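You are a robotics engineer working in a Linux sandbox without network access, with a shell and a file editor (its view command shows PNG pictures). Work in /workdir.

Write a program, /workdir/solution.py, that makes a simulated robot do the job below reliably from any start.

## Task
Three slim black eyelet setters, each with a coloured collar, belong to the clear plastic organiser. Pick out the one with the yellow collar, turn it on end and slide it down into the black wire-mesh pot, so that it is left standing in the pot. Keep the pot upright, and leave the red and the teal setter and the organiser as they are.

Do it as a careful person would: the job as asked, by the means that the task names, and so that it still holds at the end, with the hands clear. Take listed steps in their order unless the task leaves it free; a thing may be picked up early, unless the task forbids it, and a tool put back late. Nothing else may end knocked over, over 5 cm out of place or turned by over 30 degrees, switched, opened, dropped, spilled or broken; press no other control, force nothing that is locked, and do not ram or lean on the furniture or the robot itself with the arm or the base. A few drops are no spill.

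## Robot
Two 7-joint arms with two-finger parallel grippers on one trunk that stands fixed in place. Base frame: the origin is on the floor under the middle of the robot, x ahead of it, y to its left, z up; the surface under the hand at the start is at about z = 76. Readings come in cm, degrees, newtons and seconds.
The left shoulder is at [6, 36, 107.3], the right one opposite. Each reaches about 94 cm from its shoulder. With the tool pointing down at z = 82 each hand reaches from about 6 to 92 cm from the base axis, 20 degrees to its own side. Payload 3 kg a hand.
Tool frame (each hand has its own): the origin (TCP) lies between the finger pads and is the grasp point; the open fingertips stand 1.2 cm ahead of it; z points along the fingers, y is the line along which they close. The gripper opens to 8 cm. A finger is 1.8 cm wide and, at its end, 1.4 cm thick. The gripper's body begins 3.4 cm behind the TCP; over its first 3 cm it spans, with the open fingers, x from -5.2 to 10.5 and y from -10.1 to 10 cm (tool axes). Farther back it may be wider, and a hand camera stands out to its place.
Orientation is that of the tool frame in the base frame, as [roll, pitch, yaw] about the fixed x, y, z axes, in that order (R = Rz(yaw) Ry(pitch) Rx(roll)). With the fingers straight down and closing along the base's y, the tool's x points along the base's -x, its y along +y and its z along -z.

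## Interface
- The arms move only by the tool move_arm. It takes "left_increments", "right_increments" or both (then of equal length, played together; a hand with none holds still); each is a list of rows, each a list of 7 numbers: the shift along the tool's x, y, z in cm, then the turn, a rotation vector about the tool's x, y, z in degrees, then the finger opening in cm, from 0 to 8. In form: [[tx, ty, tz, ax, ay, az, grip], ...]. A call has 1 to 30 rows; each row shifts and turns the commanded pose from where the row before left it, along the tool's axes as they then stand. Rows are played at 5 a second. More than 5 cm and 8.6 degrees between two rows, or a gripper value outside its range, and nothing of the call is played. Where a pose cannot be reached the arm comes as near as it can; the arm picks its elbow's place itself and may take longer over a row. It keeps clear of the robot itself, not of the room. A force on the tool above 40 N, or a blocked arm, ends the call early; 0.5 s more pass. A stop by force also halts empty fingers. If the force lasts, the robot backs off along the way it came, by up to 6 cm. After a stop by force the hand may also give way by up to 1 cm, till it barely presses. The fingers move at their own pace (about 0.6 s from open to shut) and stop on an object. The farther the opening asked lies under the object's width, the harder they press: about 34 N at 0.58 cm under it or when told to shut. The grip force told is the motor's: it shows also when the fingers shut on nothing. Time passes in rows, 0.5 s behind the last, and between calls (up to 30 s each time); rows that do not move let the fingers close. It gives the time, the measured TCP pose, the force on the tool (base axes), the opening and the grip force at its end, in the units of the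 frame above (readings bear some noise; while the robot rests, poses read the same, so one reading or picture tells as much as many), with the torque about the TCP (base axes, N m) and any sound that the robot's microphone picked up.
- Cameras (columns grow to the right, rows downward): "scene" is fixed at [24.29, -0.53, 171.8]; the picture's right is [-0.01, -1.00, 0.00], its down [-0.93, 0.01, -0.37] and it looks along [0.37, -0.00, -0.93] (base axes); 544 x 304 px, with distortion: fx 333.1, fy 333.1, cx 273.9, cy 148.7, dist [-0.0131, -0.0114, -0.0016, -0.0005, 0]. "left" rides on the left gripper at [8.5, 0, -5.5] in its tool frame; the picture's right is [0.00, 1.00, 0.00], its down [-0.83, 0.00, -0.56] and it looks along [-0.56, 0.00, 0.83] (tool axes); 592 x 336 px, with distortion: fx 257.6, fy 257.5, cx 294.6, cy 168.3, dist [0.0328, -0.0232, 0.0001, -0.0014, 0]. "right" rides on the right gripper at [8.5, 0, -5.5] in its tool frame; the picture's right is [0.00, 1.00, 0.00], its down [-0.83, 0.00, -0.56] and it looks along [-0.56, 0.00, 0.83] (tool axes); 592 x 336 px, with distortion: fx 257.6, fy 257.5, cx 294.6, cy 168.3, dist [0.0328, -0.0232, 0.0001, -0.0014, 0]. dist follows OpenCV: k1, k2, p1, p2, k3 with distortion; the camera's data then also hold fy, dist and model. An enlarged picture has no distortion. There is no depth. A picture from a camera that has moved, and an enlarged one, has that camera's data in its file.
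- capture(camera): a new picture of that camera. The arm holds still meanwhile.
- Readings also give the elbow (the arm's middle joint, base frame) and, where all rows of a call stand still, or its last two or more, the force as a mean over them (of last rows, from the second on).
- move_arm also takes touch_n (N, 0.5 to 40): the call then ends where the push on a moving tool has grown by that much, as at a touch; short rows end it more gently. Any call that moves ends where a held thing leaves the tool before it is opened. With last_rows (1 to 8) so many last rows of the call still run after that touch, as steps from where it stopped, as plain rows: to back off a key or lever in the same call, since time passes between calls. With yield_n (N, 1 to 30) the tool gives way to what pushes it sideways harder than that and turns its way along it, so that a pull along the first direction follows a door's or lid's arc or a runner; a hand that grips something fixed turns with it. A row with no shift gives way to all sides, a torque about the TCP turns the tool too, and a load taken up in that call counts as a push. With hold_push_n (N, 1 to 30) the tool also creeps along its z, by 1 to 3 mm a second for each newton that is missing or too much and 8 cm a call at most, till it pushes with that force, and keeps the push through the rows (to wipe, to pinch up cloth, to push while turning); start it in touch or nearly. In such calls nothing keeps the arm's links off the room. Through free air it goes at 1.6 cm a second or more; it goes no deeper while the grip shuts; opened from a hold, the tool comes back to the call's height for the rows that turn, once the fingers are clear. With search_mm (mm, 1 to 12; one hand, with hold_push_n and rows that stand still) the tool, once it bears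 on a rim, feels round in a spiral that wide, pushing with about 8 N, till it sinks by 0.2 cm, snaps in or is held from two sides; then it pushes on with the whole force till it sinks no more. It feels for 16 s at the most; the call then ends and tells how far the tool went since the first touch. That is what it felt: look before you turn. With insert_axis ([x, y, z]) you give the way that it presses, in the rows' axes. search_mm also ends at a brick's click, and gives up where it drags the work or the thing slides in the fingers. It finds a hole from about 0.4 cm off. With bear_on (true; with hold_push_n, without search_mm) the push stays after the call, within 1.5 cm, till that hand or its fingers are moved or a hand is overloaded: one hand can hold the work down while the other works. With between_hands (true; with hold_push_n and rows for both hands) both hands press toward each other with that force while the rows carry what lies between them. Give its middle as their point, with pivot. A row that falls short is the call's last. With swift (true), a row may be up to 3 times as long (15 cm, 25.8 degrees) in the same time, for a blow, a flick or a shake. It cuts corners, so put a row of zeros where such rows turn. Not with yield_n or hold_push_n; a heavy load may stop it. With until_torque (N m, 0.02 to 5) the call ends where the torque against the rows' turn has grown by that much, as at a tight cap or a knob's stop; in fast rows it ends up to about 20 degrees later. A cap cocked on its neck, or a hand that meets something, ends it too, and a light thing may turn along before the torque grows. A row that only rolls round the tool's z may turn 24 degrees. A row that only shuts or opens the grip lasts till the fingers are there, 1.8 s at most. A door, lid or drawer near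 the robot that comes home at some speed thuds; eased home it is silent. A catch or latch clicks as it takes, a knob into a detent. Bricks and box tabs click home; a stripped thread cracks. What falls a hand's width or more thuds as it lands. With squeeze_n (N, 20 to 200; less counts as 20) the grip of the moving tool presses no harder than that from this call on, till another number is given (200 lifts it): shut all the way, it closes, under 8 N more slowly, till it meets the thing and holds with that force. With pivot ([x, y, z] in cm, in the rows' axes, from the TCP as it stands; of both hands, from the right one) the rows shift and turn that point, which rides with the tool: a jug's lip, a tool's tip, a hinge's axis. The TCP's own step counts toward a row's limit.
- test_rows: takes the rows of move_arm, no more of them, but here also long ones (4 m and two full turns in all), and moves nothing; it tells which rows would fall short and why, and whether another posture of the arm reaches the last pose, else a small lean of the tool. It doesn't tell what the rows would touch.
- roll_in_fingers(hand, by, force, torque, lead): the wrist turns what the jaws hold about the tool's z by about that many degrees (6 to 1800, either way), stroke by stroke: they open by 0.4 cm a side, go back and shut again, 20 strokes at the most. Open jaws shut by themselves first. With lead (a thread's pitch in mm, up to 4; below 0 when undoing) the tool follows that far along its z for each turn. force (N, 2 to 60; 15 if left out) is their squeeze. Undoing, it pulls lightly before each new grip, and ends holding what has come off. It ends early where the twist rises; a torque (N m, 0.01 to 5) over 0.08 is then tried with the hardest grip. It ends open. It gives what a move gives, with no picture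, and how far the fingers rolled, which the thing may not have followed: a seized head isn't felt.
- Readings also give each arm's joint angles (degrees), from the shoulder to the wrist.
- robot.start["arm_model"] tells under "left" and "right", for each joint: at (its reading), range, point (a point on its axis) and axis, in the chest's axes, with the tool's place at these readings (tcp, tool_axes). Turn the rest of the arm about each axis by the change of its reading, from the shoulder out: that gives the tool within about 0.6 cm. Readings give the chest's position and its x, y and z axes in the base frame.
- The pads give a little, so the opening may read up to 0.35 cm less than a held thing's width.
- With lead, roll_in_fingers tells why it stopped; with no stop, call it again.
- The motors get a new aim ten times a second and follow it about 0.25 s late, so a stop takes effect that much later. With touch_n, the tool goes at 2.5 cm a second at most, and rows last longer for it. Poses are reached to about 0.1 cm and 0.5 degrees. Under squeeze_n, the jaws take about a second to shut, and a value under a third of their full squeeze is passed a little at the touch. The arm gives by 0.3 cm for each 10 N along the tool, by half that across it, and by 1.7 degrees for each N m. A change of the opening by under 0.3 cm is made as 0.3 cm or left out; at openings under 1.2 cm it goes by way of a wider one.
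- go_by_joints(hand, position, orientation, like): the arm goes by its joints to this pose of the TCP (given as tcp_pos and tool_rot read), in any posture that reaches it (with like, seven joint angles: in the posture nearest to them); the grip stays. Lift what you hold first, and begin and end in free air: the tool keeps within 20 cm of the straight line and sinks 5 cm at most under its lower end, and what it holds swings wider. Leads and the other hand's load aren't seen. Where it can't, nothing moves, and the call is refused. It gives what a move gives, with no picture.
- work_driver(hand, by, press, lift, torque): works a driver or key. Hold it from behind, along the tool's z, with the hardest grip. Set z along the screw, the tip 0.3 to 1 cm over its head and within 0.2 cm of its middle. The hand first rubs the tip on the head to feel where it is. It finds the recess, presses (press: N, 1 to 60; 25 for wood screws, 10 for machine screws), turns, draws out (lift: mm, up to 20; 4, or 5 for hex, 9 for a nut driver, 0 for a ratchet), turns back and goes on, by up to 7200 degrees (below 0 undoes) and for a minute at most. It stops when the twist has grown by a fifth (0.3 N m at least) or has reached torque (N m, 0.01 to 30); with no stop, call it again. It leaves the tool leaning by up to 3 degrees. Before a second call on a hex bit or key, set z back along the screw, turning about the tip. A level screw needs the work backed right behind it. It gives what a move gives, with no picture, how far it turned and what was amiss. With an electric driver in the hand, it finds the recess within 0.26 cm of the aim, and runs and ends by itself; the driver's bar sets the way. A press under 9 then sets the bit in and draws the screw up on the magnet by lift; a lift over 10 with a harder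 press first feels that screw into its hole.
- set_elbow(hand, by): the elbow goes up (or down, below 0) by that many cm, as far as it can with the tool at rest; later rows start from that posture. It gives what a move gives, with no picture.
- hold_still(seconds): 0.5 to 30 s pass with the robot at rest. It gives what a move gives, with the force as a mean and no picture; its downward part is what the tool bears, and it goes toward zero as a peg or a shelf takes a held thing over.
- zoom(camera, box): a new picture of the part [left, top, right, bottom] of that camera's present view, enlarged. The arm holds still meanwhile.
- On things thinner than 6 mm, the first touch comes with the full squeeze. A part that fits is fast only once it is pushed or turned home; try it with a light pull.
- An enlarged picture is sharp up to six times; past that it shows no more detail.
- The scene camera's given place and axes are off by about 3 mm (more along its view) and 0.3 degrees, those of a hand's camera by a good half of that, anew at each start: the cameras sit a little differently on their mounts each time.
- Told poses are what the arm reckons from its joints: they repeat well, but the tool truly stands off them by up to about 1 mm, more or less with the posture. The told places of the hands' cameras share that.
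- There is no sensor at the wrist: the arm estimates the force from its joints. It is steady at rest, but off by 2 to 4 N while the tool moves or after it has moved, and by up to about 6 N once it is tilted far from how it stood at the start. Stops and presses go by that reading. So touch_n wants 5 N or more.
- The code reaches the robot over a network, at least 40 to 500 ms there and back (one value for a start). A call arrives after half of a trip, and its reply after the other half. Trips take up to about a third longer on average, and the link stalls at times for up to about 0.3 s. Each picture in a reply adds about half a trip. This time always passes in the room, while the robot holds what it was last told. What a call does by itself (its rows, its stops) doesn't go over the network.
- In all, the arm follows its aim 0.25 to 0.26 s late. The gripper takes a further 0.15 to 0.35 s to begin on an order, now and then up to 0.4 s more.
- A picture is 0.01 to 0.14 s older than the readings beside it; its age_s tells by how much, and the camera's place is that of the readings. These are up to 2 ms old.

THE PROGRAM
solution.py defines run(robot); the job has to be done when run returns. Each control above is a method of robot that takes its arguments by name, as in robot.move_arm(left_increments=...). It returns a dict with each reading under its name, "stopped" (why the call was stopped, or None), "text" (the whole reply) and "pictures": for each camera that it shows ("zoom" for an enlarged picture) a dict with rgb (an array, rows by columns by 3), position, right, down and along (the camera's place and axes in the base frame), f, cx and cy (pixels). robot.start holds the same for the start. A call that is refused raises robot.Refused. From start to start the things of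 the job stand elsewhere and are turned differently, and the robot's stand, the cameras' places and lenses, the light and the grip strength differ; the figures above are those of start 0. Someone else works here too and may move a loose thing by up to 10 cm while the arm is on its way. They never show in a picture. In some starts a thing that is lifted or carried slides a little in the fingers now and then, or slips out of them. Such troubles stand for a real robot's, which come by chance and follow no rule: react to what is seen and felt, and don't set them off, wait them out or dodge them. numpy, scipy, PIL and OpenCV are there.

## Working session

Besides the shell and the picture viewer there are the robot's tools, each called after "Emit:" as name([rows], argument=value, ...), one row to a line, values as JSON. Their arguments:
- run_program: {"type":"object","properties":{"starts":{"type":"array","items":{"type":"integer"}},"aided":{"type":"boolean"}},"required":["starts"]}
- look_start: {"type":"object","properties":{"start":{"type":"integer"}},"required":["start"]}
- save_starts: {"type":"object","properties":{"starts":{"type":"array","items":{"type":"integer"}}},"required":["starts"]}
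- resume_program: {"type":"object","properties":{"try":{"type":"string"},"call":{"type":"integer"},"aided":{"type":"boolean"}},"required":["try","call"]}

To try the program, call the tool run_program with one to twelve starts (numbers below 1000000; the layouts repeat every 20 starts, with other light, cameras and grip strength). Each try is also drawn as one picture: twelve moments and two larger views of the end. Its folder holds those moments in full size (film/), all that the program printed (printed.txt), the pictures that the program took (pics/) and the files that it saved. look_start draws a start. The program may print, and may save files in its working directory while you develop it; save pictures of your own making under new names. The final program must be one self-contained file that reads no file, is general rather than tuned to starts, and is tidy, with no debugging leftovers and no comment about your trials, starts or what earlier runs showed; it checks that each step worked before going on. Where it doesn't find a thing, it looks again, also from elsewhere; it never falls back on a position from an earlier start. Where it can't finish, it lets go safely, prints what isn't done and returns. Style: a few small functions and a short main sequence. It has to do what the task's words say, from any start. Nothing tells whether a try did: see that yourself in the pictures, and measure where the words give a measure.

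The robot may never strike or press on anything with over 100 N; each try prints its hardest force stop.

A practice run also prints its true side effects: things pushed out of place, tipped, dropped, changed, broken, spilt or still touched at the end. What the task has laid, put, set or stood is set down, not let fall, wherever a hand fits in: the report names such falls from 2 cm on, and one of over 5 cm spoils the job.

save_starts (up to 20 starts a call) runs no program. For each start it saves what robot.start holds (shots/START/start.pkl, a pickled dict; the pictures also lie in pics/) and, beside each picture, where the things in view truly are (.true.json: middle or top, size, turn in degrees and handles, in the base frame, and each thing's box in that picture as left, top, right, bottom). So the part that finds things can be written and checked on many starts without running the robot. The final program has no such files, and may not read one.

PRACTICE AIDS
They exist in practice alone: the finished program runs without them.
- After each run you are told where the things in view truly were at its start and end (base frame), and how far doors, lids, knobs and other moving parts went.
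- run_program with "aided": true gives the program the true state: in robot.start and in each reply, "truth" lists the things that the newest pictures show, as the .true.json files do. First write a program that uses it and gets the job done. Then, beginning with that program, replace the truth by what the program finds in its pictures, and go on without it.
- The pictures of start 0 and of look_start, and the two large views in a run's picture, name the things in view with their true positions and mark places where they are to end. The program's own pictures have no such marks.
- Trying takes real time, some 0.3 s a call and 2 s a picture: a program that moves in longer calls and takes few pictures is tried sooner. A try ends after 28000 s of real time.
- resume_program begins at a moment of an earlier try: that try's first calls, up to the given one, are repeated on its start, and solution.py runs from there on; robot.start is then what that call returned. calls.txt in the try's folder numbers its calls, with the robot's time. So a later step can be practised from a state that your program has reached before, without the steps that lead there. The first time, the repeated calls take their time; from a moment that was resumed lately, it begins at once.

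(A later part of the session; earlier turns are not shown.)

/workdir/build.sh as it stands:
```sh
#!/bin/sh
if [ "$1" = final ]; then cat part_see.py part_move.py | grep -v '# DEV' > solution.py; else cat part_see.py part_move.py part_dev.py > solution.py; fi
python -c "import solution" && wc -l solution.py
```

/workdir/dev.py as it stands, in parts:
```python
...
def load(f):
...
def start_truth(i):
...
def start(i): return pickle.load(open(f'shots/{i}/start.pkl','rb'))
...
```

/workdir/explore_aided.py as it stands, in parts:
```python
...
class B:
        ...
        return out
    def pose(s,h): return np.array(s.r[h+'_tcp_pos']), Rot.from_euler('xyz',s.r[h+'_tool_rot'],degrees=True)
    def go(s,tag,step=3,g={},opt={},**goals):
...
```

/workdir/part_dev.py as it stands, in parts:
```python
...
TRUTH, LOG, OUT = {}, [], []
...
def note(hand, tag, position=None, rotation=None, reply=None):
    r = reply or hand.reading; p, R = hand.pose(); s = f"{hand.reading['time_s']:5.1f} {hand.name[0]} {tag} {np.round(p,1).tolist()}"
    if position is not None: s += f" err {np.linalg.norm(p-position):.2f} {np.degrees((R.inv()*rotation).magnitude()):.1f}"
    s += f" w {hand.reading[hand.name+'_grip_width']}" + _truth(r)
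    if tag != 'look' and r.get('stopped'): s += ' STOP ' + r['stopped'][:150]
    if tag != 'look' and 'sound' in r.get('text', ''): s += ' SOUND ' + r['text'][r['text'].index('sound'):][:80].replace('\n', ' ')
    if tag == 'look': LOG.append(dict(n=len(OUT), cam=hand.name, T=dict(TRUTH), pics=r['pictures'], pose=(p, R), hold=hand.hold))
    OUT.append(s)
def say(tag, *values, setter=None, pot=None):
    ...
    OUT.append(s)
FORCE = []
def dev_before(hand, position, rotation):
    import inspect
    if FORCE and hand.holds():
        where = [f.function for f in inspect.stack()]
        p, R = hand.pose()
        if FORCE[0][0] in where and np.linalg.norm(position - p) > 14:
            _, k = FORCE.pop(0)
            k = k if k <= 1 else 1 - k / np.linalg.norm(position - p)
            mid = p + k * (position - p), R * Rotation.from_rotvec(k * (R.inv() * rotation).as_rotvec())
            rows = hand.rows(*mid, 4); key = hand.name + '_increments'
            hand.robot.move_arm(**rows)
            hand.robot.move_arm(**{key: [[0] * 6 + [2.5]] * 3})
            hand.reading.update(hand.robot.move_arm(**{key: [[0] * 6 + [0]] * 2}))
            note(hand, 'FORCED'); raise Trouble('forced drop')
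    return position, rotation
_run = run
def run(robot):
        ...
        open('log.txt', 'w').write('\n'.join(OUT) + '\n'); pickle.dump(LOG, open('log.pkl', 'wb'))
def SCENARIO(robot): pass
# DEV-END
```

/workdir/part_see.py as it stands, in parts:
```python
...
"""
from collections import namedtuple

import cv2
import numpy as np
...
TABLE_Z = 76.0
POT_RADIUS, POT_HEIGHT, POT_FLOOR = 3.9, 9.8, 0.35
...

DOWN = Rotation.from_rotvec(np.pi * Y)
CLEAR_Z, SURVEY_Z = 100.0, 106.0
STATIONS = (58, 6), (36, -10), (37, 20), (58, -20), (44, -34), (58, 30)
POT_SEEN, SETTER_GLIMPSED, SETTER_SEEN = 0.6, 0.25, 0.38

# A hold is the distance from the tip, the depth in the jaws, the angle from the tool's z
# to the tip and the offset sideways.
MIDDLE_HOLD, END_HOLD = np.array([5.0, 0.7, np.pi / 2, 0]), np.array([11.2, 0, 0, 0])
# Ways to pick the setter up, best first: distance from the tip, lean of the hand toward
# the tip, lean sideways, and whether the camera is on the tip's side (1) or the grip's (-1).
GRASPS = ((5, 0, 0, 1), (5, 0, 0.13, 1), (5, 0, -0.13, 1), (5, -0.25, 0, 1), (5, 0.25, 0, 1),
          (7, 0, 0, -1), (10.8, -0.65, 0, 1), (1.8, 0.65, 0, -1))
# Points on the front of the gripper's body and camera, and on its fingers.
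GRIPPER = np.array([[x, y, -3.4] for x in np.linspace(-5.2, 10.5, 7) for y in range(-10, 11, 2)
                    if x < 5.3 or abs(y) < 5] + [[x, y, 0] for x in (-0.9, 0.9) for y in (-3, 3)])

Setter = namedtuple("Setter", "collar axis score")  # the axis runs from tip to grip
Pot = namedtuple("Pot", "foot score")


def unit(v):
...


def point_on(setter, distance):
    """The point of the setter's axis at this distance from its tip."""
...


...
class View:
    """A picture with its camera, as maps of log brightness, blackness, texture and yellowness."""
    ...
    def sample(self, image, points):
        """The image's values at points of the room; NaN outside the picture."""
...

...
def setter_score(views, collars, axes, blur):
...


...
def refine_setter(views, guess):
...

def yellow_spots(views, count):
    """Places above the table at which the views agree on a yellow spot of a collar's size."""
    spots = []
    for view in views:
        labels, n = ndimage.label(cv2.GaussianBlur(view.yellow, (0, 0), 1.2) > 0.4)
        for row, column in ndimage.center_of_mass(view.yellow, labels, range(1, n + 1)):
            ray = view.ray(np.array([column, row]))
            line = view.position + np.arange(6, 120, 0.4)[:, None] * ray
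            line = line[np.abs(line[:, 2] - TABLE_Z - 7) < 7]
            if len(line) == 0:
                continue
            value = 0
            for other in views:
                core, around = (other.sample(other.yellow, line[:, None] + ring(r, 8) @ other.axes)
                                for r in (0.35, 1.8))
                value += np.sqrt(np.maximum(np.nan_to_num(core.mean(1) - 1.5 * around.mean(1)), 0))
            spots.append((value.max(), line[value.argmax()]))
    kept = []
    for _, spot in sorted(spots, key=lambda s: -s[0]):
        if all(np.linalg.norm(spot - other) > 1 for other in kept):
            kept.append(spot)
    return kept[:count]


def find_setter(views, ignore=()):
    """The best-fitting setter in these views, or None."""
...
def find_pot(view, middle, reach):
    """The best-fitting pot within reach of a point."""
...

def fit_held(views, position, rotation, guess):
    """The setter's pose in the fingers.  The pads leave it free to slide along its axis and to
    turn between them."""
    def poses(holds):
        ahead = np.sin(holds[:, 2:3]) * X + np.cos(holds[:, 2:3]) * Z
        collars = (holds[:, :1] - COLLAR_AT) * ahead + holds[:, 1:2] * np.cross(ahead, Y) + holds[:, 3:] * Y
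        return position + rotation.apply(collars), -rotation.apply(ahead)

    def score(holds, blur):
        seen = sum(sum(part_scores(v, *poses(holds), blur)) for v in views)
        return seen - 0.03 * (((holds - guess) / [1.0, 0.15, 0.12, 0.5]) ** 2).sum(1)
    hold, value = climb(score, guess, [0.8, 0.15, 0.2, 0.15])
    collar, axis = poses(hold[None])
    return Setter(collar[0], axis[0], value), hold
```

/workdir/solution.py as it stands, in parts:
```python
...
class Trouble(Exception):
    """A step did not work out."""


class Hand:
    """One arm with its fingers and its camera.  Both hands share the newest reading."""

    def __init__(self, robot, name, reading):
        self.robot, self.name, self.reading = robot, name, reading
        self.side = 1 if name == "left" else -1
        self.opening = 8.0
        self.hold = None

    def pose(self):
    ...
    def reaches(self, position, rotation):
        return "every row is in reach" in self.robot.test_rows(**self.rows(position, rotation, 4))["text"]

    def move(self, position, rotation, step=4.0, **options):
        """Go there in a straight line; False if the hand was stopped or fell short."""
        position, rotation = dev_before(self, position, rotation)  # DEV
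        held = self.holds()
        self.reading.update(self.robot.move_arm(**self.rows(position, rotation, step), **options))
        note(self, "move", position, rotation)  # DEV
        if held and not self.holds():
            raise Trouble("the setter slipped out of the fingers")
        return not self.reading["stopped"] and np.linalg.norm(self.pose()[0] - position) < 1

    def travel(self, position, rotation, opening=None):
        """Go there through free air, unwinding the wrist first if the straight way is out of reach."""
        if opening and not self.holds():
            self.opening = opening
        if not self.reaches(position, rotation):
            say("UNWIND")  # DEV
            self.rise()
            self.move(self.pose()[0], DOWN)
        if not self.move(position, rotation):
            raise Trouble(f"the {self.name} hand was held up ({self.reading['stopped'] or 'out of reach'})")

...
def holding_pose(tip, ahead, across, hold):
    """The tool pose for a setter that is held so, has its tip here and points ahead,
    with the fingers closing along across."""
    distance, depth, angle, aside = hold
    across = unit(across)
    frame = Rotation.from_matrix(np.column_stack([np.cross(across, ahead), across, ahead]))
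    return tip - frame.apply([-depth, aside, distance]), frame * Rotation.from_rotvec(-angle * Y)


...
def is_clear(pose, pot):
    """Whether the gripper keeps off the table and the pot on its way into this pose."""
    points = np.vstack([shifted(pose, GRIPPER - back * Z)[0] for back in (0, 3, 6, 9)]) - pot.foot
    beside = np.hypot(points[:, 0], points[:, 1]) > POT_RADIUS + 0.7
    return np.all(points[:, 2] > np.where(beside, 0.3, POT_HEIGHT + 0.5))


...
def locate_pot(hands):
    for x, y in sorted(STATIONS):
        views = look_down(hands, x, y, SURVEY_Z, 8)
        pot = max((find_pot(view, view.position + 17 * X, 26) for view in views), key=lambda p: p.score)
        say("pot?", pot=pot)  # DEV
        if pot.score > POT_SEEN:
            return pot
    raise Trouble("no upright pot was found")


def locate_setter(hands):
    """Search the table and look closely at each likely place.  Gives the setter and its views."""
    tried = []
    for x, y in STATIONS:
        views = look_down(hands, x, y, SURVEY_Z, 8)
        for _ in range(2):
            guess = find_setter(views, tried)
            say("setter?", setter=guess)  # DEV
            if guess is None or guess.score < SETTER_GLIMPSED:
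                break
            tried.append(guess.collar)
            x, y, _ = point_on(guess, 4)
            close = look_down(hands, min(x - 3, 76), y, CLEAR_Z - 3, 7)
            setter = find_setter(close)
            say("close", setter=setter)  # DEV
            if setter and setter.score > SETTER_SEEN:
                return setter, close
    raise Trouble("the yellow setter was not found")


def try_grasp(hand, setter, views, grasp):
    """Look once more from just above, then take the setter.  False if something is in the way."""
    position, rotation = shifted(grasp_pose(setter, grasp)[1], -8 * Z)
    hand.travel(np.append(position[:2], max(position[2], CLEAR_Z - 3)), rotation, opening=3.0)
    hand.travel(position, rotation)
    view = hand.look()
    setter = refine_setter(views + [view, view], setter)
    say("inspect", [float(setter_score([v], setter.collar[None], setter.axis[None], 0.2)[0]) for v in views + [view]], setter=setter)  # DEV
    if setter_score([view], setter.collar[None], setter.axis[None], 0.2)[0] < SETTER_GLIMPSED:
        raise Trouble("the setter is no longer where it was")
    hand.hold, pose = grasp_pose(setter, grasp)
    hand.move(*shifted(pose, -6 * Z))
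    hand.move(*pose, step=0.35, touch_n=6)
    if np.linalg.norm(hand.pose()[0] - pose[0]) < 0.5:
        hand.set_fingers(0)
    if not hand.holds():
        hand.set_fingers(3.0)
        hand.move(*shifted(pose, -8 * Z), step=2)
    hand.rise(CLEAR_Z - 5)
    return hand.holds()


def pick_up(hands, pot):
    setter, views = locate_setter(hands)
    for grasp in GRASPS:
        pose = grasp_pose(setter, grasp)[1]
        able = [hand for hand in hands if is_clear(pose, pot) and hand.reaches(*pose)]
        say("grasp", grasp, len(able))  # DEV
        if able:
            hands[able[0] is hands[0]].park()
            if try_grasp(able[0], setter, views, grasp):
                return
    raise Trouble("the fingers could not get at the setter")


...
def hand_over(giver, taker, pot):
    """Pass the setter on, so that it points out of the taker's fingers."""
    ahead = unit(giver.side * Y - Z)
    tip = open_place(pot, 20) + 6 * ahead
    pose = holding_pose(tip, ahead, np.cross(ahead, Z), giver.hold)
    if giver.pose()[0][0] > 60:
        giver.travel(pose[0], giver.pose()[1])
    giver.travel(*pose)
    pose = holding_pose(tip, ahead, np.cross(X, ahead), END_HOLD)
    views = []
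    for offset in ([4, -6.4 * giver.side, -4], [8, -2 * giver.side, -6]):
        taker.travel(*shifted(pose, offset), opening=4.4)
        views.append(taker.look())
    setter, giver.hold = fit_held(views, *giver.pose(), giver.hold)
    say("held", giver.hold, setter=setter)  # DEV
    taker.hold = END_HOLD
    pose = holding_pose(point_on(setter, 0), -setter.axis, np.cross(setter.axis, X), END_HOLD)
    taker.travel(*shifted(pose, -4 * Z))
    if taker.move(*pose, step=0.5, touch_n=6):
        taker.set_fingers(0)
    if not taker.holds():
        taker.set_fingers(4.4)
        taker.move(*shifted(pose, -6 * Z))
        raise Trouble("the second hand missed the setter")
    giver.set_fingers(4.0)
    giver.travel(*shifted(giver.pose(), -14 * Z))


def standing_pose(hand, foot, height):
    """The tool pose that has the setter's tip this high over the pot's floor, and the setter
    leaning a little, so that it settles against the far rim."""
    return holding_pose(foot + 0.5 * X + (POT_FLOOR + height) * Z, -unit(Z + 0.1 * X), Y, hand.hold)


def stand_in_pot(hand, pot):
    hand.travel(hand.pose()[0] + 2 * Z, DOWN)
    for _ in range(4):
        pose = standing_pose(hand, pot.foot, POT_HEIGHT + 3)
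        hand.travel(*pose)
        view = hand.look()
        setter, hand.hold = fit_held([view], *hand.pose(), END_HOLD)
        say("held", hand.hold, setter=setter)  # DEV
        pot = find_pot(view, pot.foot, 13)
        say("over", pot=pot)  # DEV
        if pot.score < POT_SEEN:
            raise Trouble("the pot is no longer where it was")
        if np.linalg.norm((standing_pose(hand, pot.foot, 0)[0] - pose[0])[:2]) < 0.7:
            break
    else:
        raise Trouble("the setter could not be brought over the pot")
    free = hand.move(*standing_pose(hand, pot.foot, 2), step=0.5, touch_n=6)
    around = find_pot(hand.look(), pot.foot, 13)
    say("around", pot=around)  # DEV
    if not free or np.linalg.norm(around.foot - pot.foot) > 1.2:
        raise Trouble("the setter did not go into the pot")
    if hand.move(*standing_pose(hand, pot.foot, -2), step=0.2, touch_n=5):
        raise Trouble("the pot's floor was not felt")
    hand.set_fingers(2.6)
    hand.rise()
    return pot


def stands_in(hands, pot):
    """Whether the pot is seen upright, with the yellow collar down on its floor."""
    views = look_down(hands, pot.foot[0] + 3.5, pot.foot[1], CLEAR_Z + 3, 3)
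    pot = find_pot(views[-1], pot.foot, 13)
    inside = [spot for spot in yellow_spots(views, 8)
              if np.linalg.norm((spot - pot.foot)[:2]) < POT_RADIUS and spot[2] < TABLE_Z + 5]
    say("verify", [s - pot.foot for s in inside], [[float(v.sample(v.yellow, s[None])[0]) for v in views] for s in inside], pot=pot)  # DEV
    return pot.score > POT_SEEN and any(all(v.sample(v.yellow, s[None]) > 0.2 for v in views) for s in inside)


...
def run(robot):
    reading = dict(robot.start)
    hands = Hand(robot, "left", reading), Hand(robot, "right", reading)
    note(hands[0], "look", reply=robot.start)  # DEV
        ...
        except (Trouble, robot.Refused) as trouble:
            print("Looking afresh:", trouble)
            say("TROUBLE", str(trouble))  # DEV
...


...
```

```bash
cd /workdir && cp part_move.py part_move_old.py && cp part_see.py part_see_old.py && python - <<'E'
s=open('part_see.py').read()
a=s.index('DOWN = Rotation'); b=s.index('Setter = namedtuple')
s=s[:a]+'''DOWN = Rotation.from_rotvec(np.pi * Y)
CAMERA, SIGHT = np.array([8.5, 0, -5.5]), np.array([-0.56, 0, 0.83])
# Points on the front of the gripper's body and camera, and on its fingers.
GRIPPER = np.array([[x, y, -3.4] for x in np.linspace(-5.2, 10.5, 7) for y in range(-10, 11, 2)
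                    if x < 5.3 or abs(y) < 5] + [[x, y, 0] for x in (-0.9, 0.9) for y in (-3, 3)])
CARRY_Z, CLEAR_Z = 95.0, 100.0
SEARCH_PLACES = (73, 6), (51, -10), (52, 20), (73, -20), (59, -34), (73, 30)
POT_SEEN, SETTER_GLIMPSED, SETTER_SEEN = 0.6, 0.25, 0.38

# A hold is the distance from the tip, the depth in the jaws, the angle from the tool's z
# to the tip and the offset sideways.
END_HOLD = np.array([11.2, 0, 0, 0])
# A grasp is the distance from the tip, the hand's lean along the setter, its lean sideways,
# its twist about the vertical, and whether its camera is on the tip's side (1) or the grip's.
GRASPS = np.array(list(product((5, 3.9, 7, 1.5, 11.1), (0, -0.3, 0.3, 0.65), (0, -0.13, 0.13),
                               (0, -0.3, 0.3, -0.6, 0.6), (1, -1))))
GRASP_WEIGHTS = np.array([0.15, 1.5, 1.5, 6, 0.4])

'''+s[b:]
s=s.replace('from collections import namedtuple\n','from collections import namedtuple\nfrom itertools import product\n')
s=s.replace('''line = line[np.abs(line[:, 2] - TABLE_Z - 7) < 7]''','''line = line[np.all(np.abs(line - [60, 0, TABLE_Z + 7]) < [31, 45, 7], axis=1)]''')
s=s.replace('"""Places above the table at which the views agree on a yellow spot of a collar\'s size."""','"""Places over the work area at which the views agree on a yellow spot of a collar\'s size."""')
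s=s.replace('def fit_held(views, position, rotation, guess):','def fit_held(views, tool, guess):').replace('return position + rotation.apply(collars), -rotation.apply(ahead)','return tool.shifted(collars).position, -tool.rotation.apply(ahead)')
open('part_see.py','w').write(s)
E
cat > part_move.py <<'E'


# ---------------------------------------------------------------- moving

class Trouble(Exception):
    """A step did not work out."""


class Pose(namedtuple("Pose", "position rotation")):
    def shifted(self, offset):
        """The pose moved along its own axes."""
        return Pose(self.position + self.rotation.apply(offset), self.rotation)

    def raised(self, height):
        return Pose(self.position + max(0, height - self.position[2]) * Z, self.rotation)


class Hand:
    """One arm with its fingers and its camera.  Both hands share the newest reading."""

    def __init__(self, robot, name, reading):
        self.robot, self.name, self.reading = robot, name, reading
        self.side = 1 if name == "left" else -1
        self.opening, self.hold = 8.0, None

    def pose(self):
        turn = Rotation.from_euler("xyz", self.reading[self.name + "_tool_rot"], degrees=True)
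        return Pose(np.array(self.reading[self.name + "_tcp_pos"]), turn)

    def holds(self):
        return self.opening == 0 and 0.6 < self.reading[self.name + "_grip_width"] < 1.8

    def off(self, pose):
        return np.linalg.norm(self.pose().position - pose.position)

    def unwound(self, pose):
        """A pose as position, lean and yaw, with the yaw counted within the wrist's range."""
        turn = pose.rotation * DOWN.inv()
        least = -np.pi - 1.4 * self.side
        yaw = least + (2 * np.arctan2(*turn.as_quat()[2:]) - least) % (2 * np.pi)
        lean = (turn * Rotation.from_rotvec(-yaw * Z)).as_rotvec()
        return np.array([*pose.position, *lean[:2], yaw])

    def rows(self, poses, step, turn):
        """Rows that lead straight from pose to pose, in steps of so many cm and radians."""
        path = self.unwound(self.pose())[None]
        for goal in map(self.unwound, poses):
            count = np.linalg.norm((goal - path[-1]).reshape(2, 3), axis=1) / [step, turn]
            path = np.vstack([path[:-1], np.linspace(path[-1], goal, int(count.max()) + 2)])
        facing = Rotation.from_rotvec(path[:, 3:] * (X + Y)) * Rotation.from_rotvec(path[:, 3:] * Z) * DOWN
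        shifts = facing[:-1].inv().apply(np.diff(path[:, :3], axis=0))
        turns = np.degrees((facing[:-1].inv() * facing[1:]).as_rotvec())
        return np.column_stack([shifts, turns, np.full(len(turns), self.opening)]).tolist()

    def reaches(self, *poses):
        reply = self.robot.test_rows(**{self.name + "_increments": self.rows(poses, 30, 0.6)})
        if "every row is in reach" not in reply["text"]: say("NOREACH", self.name, reply["text"][:200].replace("\n", " "))  # DEV
        return "every row is in reach" in reply["text"]

    def play(self, rows, **options):
        self.reading.update(self.robot.move_arm(**{self.name + "_increments": rows}, **options))

    def move(self, pose, step=4.0, **options):
        """Go there in a straight line; False if the hand was stopped or fell short."""
        dev_before(self, pose)  # DEV
        rows, held = self.rows([pose], step, 0.12), self.holds()
        for first in range(0, len(rows), 30):
            self.play(rows[first:first + 30], **options)
            note(self, "move", *pose)  # DEV
            if held and not self.holds():
                raise Trouble("the setter slipped out of the fingers")
            if self.reading["stopped"]:
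                return False
        return self.off(pose) < 1

    def travel(self, *poses, opening=None):
        """Go through free air by way of these poses; empty fingers take the given opening."""
        if opening and not self.holds():
            self.opening = opening
        for pose in poses:
            if not self.move(pose):
                raise Trouble(f"the {self.name} hand was held up ({self.reading['stopped'] or 'out of reach'})")

    def rise(self, height=CLEAR_Z):
        if self.pose().position[2] < height - 1:
            self.move(self.pose().raised(height), step=2)

    def park(self):
        aside = Pose(np.array([40, 40 * self.side, CLEAR_Z + 6]), DOWN)
        if self.off(aside) > 1:
            self.rise()
            self.travel(aside)

    def set_fingers(self, opening):
        self.opening = opening
        self.play([[0] * 6 + [opening]] * 2)
        note(self, "fingers")  # DEV

    def look(self):
        reply = self.robot.capture(camera=self.name)  # DEV
        note(self, "look", reply=reply)  # DEV
        return View(reply["pictures"][self.name])  # DEV
        return View(self.robot.capture(camera=self.name)["pictures"][self.name])


def in_order(hands, y=0):
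    """The loaded hand first, or else the one on this side of the table."""
    return sorted(hands, key=lambda hand: (not hand.holds(), -hand.side * (y + 5)))


def holding_pose(tip, ahead, across, hold):
    """The tool pose for a setter that is held so, has its tip here and points ahead,
    with the fingers closing along across."""
    distance, depth, angle, aside = hold
    across = unit(across)
    frame = Rotation.from_matrix(np.column_stack([np.cross(across, ahead), across, ahead]))
    return Pose(tip - frame.apply([-depth, aside, distance]), frame * Rotation.from_rotvec(-angle * Y))


def grasp_pose(setter, grasp):
    """The tool pose and the hold for picking the setter up in one of the GRASPS."""
    distance, lean, roll, twist, flip = grasp
    axis = Rotation.from_rotvec(twist * Z).apply(setter.axis)
    hold = np.array([distance, 0.7 * flip, flip * (np.pi / 2 - 0.2 * np.arcsin(axis[2])) - lean, 0])
    across = Rotation.from_rotvec(roll * axis).apply(flip * np.cross(Z, axis))
    return holding_pose(point_on(setter, distance) - distance * axis, -axis, across, hold), hold


def is_clear(pose, pot):
    """Whether the gripper keeps off the table and the pot on its way into this pose."""
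    points = np.vstack([pose.shifted(GRIPPER - back * Z).position for back in range(0, 13, 3)]) - pot.foot
    beside = np.hypot(points[:, 0], points[:, 1]) > POT_RADIUS + 0.6
    return np.all(points[:, 2] > np.where(beside, 0.3, POT_HEIGHT + 0.5))


def open_place(pot, height):
    """A point over the bare front of the table, well to the side of the pot."""
    y = max(pot.foot[1] + 24, 4) if pot.foot[1] < 3 else pot.foot[1] - 24
    return np.array([46, y, TABLE_Z + height])


# ---------------------------------------------------------------- the steps

def look_at(hands, target, distance, offsets, tilt=0.0):
    """Views of a point from places side by side, with the hand tilted forward by so much."""
    hand, other = in_order(hands, target[1])
    other.park()
    hand.rise()
    views = []
    for offset in offsets:
        aimed = Pose(target + offset * hand.side * Y, Rotation.from_rotvec(-tilt * Y) * DOWN)
        hand.travel(aimed.shifted(-CAMERA - distance * SIGHT).raised(CARRY_Z), opening=8)
        views.append(hand.look())
    return views


def survey(hands, place):
    return look_at(hands, np.array([*place, TABLE_Z]), 43, (8, -8))


def locate_pot(hands):
    for place in sorted(SEARCH_PLACES):
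        pot = max((find_pot(view, view.position + 17 * X, 26) for view in survey(hands, place)),
                  key=lambda fit: fit.score)
        say("pot?", pot=pot)  # DEV
        if pot.score > POT_SEEN:
            return pot
    raise Trouble("no upright pot was found")


def locate_setter(hands):
    """Search the table and look closely at each likely place.  Gives the setter and its views."""
    tried = []
    for place in SEARCH_PLACES:
        views = survey(hands, place)
        for _ in range(2):
            guess = find_setter(views, tried)
            say("setter?", setter=guess)  # DEV
            if guess is None or guess.score < SETTER_GLIMPSED:
                break
            tried.append(guess.collar)
            target = point_on(guess, 4)
            close = look_at(hands, target, 26, (7, -7), np.clip((target[0] - 65) / 55, 0, 0.4))
            setter = find_setter(close)
            say("close", setter=setter)  # DEV
            if setter and setter.score > SETTER_SEEN:
                return setter, close
    raise Trouble("the yellow setter was not found")


def try_grasp(hand, setter, views, grasp):
    """Look once more from just above, then take the setter.  False if that does not work."""
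    near = grasp_pose(setter, grasp)[0].shifted(-8 * Z)
    opening = 3 + 2.4 * abs(grasp[3])
    if not hand.reaches(near.raised(CARRY_Z + 2), near, near.shifted(8.3 * Z)):
        return False
    hand.travel(near.raised(CARRY_Z + 2), near, opening=opening)
    view = hand.look()
    setter = refine_setter(views + [view, view], setter)
    say("inspect", [float(setter_score([v], setter.collar[None], setter.axis[None], 0.2)[0]) for v in views + [view]], setter=setter)  # DEV
    if setter_score([view], setter.collar[None], setter.axis[None], 0.2)[0] < SETTER_GLIMPSED:
        raise Trouble("the setter is no longer where it was")
    pose, hand.hold = grasp_pose(setter, grasp)
    hand.move(pose.shifted(-6 * Z))
    hand.move(pose, step=0.35, touch_n=6)
    if hand.off(pose) < 0.5:
        hand.set_fingers(0)
    if not hand.holds():
        hand.set_fingers(opening)
        hand.move(near, step=2)
    hand.rise(CARRY_Z)
    return hand.holds()


def pick_up(hands, pot):
    """Try the plainest grasp that keeps clear of the pot, and then ever more different ones."""
    setter, views = locate_setter(hands)
    costs = np.abs(GRASPS - GRASPS[0]) @ GRASP_WEIGHTS
    costs[[not is_clear(grasp_pose(setter, grasp)[0], pot) for grasp in GRASPS]] = np.inf
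    for _ in range(min(12, np.isfinite(costs).sum())):
        grasp = GRASPS[costs.argmin()]
        costs += 2 * np.exp(-np.abs(GRASPS - grasp) @ GRASP_WEIGHTS / 0.3)
        say("grasp", grasp)  # DEV
        pair = in_order(hands, setter.collar[1])
        for hand, other in (pair, pair[::-1]):
            other.park()
            if try_grasp(hand, setter, views, grasp):
                return
    raise Trouble("the fingers could not get at the setter")


def lay_down(hand, pot):
    """Put the setter on the bare table, as flat as the hold allows."""
    angle = hand.hold[2]
    ahead = unit(hand.side * Y * (1 if angle > -0.6 else -1) - max(0, 0.9 - abs(angle)) * Z)
    above, near, below = (holding_pose(open_place(pot, height) + 6 * ahead * Y, ahead, hand.side * X, hand.hold)
                          for height in (17, 3, -1))
    carry(hand, above)
    hand.travel(near)
    hand.move(below, step=0.25, touch_n=5)
    hand.set_fingers(3)
    hand.move(hand.pose().shifted(-4 * Z), step=2)
    hand.rise()


def carry(hand, pose):
    """Come forward from the organiser before turning the setter."""
    hand.rise(CARRY_Z)
    if hand.pose().position[0] > 60:
        hand.travel(Pose(pose.position, hand.pose().rotation).raised(CARRY_Z))
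    hand.travel(pose)


def hand_over(giver, taker, pot):
    """Pass the setter on, so that it points out of the taker's fingers."""
    ahead = unit(giver.side * Y - Z)
    tip = open_place(pot, 20) + 6 * ahead
    carry(giver, holding_pose(tip, ahead, np.cross(ahead, Z), giver.hold))
    pose = holding_pose(tip, ahead, np.cross(X, ahead), END_HOLD)
    views = []
    for offset in ([4, -6.4 * giver.side, -4], [8, -2 * giver.side, -6]):
        taker.travel(pose.shifted(offset), opening=4.4)
        views.append(taker.look())
    setter, giver.hold = fit_held(views, giver.pose(), giver.hold)
    say("held", giver.hold, setter=setter)  # DEV
    pose = holding_pose(point_on(setter, 0), -setter.axis, np.cross(setter.axis, X), END_HOLD)
    if giver.holds() and taker.move(pose.shifted(-4 * Z)) and taker.move(pose, step=0.5, touch_n=6):
        taker.set_fingers(0)
    if taker.holds():
        taker.hold = END_HOLD
        giver.set_fingers(4)
        giver.travel(giver.pose().shifted(-14 * Z))
    else:
        taker.set_fingers(4.4)
        taker.move(pose.shifted(-8 * Z))
        taker.park()


def standing_pose(hand, foot, height):
    """The tool pose that has the setter's tip this high over the pot's floor, and the setter
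    leaning a little, so that it settles against the far rim."""
    return holding_pose(foot + 0.5 * X + (POT_FLOOR + height) * Z, -unit(Z + 0.1 * X), Y, hand.hold)


def stand_in_pot(hand, pot):
    hand.travel(Pose(hand.pose().position + 2 * Z, DOWN))
    for _ in range(4):
        hand.travel(standing_pose(hand, pot.foot, POT_HEIGHT + 3))
        view = hand.look()
        setter, hand.hold = fit_held([view], hand.pose(), END_HOLD)
        say("held", hand.hold, setter=setter)  # DEV
        pot = find_pot(view, pot.foot, 13)
        say("over", pot=pot)  # DEV
        if pot.score < POT_SEEN:
            raise Trouble("the pot is no longer where it was")
        if hand.off(standing_pose(hand, pot.foot, POT_HEIGHT + 3)) < 0.9:
            break
    else:
        raise Trouble("the setter could not be brought over the pot")
    free = hand.move(standing_pose(hand, pot.foot, 2), step=0.5, touch_n=6)
    around = find_pot(hand.look(), pot.foot, 13)
    say("around", pot=around)  # DEV
    if not free or np.linalg.norm(around.foot - pot.foot) > 1.2:
        raise Trouble("the setter did not go into the pot")
    if hand.move(standing_pose(hand, pot.foot, -2), step=0.2, touch_n=5):
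        raise Trouble("the pot's floor was not felt")
    hand.set_fingers(2.6)
    hand.rise()


def stands_in(hands, pot):
    """Whether the pot is seen upright, with the yellow collar down on its floor."""
    views = look_at(hands, pot.foot, 32, (4, 0, -4), tilt=-0.3)
    pot = find_pot(views[1], pot.foot, 13)
    inside = [spot for spot in yellow_spots(views, 8)
              if np.linalg.norm((spot - pot.foot)[:2]) < POT_RADIUS and spot[2] < TABLE_Z + 5]
    say("verify", [s - pot.foot for s in inside], [[float(v.sample(v.yellow, s[None])[0]) for v in views] for s in inside], pot=pot)  # DEV
    return pot.score > POT_SEEN and any(sum(v.sample(v.yellow, s[None]) > 0.2 for v in views) > 1 for s in inside)


def move_setter(hands, pot):
    """Take the job on from wherever it stands.  A setter that is held awkwardly is laid
    down, to be picked up afresh."""
    if not any(hand.holds() for hand in hands):
        pick_up(hands, pot)
    hand, other = in_order(hands)
    if hand.hold[0] < 6 and hand.hold[2] > 1.2:
        hand_over(hand, other, pot)
    hand, _ = in_order(hands)
    if not hand.holds():
        raise Trouble("the setter slipped out of the fingers")
    if abs(hand.hold[2]) < 0.6:
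        stand_in_pot(hand, pot)
    else:
        lay_down(hand, pot)


def withdraw(hands, pot):
    """Leave both hands empty, open and clear of the table."""
    for hand in in_order(hands):
        with suppress(Trouble, hand.robot.Refused):
            if hand.holds():
                lay_down(hand, pot)
            hand.park()


def run(robot):
    reading = dict(robot.start)
    hands = Hand(robot, "left", reading), Hand(robot, "right", reading)
    note(hands[0], "look", reply=robot.start)  # DEV
    pot, done = None, False
    for _ in range(ROUNDS):
        try:
            pot = locate_pot(hands)
            done = not any(hand.holds() for hand in hands) and stands_in(hands, pot)
            if done:
                break
            move_setter(hands, pot)
        except (Trouble, robot.Refused) as trouble:
            print("Looking afresh:", trouble)
            say("TROUBLE", str(trouble))  # DEV
    withdraw(hands, pot)
    print("Done." if done else "Not done: the yellow setter was not seen standing in the pot.")
E
python - <<'E'
s=open('/workdir/part_see.py').read()
s=s.replace('from itertools import product\n','from contextlib import suppress\nfrom itertools import product\n')
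s=s.replace('POT_SEEN, SETTER_GLIMPSED, SETTER_SEEN = 0.6, 0.25, 0.38\n','POT_SEEN, SETTER_GLIMPSED, SETTER_SEEN = 0.6, 0.25, 0.38\nROUNDS = 16\n')
open('/workdir/part_see.py','w').write(s)
s=open('/workdir/part_dev.py').read()
a=s.index('FORCE = []'); b=s.index('_run = run')
s=s[:a]+'''FORCE = []
def dev_before(hand, pose):
    """FORCE entries: (function name, minimum move length, fraction or cm before the end)"""
    import inspect
    if FORCE and hand.holds():
        where = [f.function for f in inspect.stack()]
        name, least, k = FORCE[0]
        if name in where and hand.off(pose) >= least:
            FORCE.pop(0)
            k = k if k <= 1 else 1 - k / hand.off(pose)
            rows = hand.rows([pose], 2 if 'rise' in where else 4, 0.12); n = len(rows)
            i = int(round(k * n))
            rows = rows[:i] + [r[:6] + [2.2] for r in (rows[i:] + [[0] * 7] * 3)[:3]] + [[0] * 7]
            hand.play(rows[:30]); hand.play([[0] * 7] * 2)
            note(hand, 'FORCED'); raise Trouble('forced drop')
'''+s[b:]
s=s.replace('def SCENARIO(robot): pass\n','''def SCENARIO(robot):
    key = [round(float(v), 1) for v in robot.start['left_tcp_pos'][:2]]
    import hashlib
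    h = hashlib.md5(robot.start['pictures']['scene']['rgb'].tobytes()).hexdigest()[:6]
    OUT.append(f'      key {key} {h}')
    FORCE[:] = PLAN(key, h)
    OUT.append(f'      plan {FORCE}')
def PLAN(key, h): return []
''')
open('/workdir/part_dev.py','w').write(s)
E
./build.sh; python - <<'E'
import pickle,numpy as np
for i in range(20):
    s=pickle.load(open(f'/workdir/shots/{i}/start.pkl','rb')); print(i,s['left_tcp_pos'],end=' | ')
import sys; sys.path.insert(0,'/workdir')
import dev
print()
for i in range(20):
    a,b=dev.start_truth(i); print(i,np.round(a+4.65*dev.U0,1)[:2],b[:2],end=' | ')
E
```

```text
660 solution.py
0 [54.84, 25.88, 117.28] | 1 [50.7, 15.68, 114.7] | 2 [60.3, 29.94, 112.74] | 3 [54.45, 17.78, 113.25] | 4 [53.69, 9.39, 110.38] | 5 [56.53, 22.89, 115.15] | 6 [57.61, 28.36, 110.96] | 7 [55.47, 19.19, 108.95] | 8 [58.35, 17.4, 112.99] | 9 [60.61, 17.66, 107.28] | 10 [51.82, 14.75, 111.94] | 11 [56.55, 22.24, 111.33] | 12 [64.92, 22.89, 117.03] | 13 [63.08, 18.98, 113.08] | 14 [65.81, 10.69, 111.96] | 15 [54.44, 34.57, 109.85] | 16 [59.08, 15.76, 116.83] | 17 [51.96, 19.58, 112.87] | 18 [63.29, 24.92, 109.42] | 19 [64.6, 13.43, 117.16] | 
0 [81.5  6.2] [51.1 -4.7] | 1 [86.5  1.2] [ 54.  -27.4] | 2 [81.5  6.2] [42.5 -3. ] | 3 [81.5  6.2] [ 46.5 -18.4] | 4 [76.5  1.2] [ 42.3 -23. ] | 5 [81.5 11.2] [52.8 -1.1] | 6 [76.5  6.2] [49.9 -3.5] | 7 [81.5  1.2] [ 49.5 -12. ] | 8 [81.5  1.2] [ 43.1 -13.8] | 9 [81.5  6.2] [ 43.4 -13.8] | 10 [86.5  6.2] [ 57.7 -12.5] | 11 [76.5  1.2] [ 48.7 -14.6] | 12 [76.5  6.2] [ 38.9 -10.2] | 13 [86.5  6.2] [ 50.9 -13.3] | 14 [86.5  1.2] [ 48.7 -20.6] | 15 [81.5 11.2] [38.7  2.4] | 16 [81.5  6.2] [ 41.3 -17.5] | 17 [81.5  6.2] [ 52.7 -15.5] | 18 [81.5  6.2] [38.3 -3.9] | 19 [76.5  6.2] [ 44.3 -21. ] | 
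```

```bash
cd /workdir && python - <<'E'
s=open('part_move.py').read()
a=s.index('def try_grasp'); b=s.index('    view = hand.look()\n    setter = refine_setter')
s=s[:a]+'''def hand_for(hands, *poses):
    """A hand that can go through these poses, with the other one out of its way, or None."""
    pair = in_order(hands, poses[-1].position[1])
    for hand, other in (pair, pair[::-1]):
        other.park()
        if hand.reaches(*poses):
            return hand
    return None


def try_grasp(hands, setter, views, grasp):
    """Look once more from just above, then take the setter.  False if that does not work."""
    pose, _ = grasp_pose(setter, grasp)
    near = pose.shifted(-8 * Z)
    hand = hand_for(hands, near.raised(CARRY_Z + 2), near, pose)
    if hand is None:
        return False
    opening = 3 + 2.4 * abs(grasp[3])
    hand.travel(near.raised(CARRY_Z + 2), near, opening=opening)
'''+s[b:]
s=s.replace('''        pair = in_order(hands, setter.collar[1])
        for hand, other in (pair, pair[::-1]):
            other.park()
            if try_grasp(hand, setter, views, grasp):
                return
''','''        if try_grasp(hands, setter, views, grasp):
            return
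''')
open('part_move.py','w').write(s)
s=open('part_dev.py').read()
s=s.replace("def PLAN(key, h): return []\n",'''KEYS = [[54.84, 25.88], [50.7, 15.68], [60.3, 29.94], [54.45, 17.78], [53.69, 9.39], [56.53, 22.89], [57.61, 28.36], [55.47, 19.19], [58.35, 17.4], [60.61, 17.66], [51.82, 14.75], [56.55, 22.24], [64.92, 22.89], [63.08, 18.98], [65.81, 10.69], [54.44, 34.57], [59.08, 15.76], [51.96, 19.58], [63.29, 24.92], [64.6, 13.43]]
def PLAN(key, h):
    d = np.linalg.norm(np.array(KEYS) - key, axis=1)
    return list(PLANS.get(int(d.argmin()), [])) if d.min() < 0.15 else []
''').replace('# DEV-END\n','')
open('part_dev.py','w').write(s)
open('plans.py','w').write('''PLANS = {
 0: [('try_grasp', 8, 1.0)],
 2: [('carry', 14, 0.1)],
 5: [('carry', 14, 0.25)],
 6: [('carry', 14, 0.4)],
}
''')
E
cat > build.sh <<'E'
#!/bin/sh
if [ "$1" = final ]; then cat part_see.py part_move.py | grep -v '# DEV' > solution.py; else cat part_see.py part_move.py part_dev.py plans.py > solution.py; fi
python -c "import solution" && wc -l solution.py
E
sed -i "s/        if name in where and hand.off(pose) >= least:/        if name in where and hand.off(pose) >= least:/" part_dev.py; ./build.sh
```

```text
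677 solution.py
```

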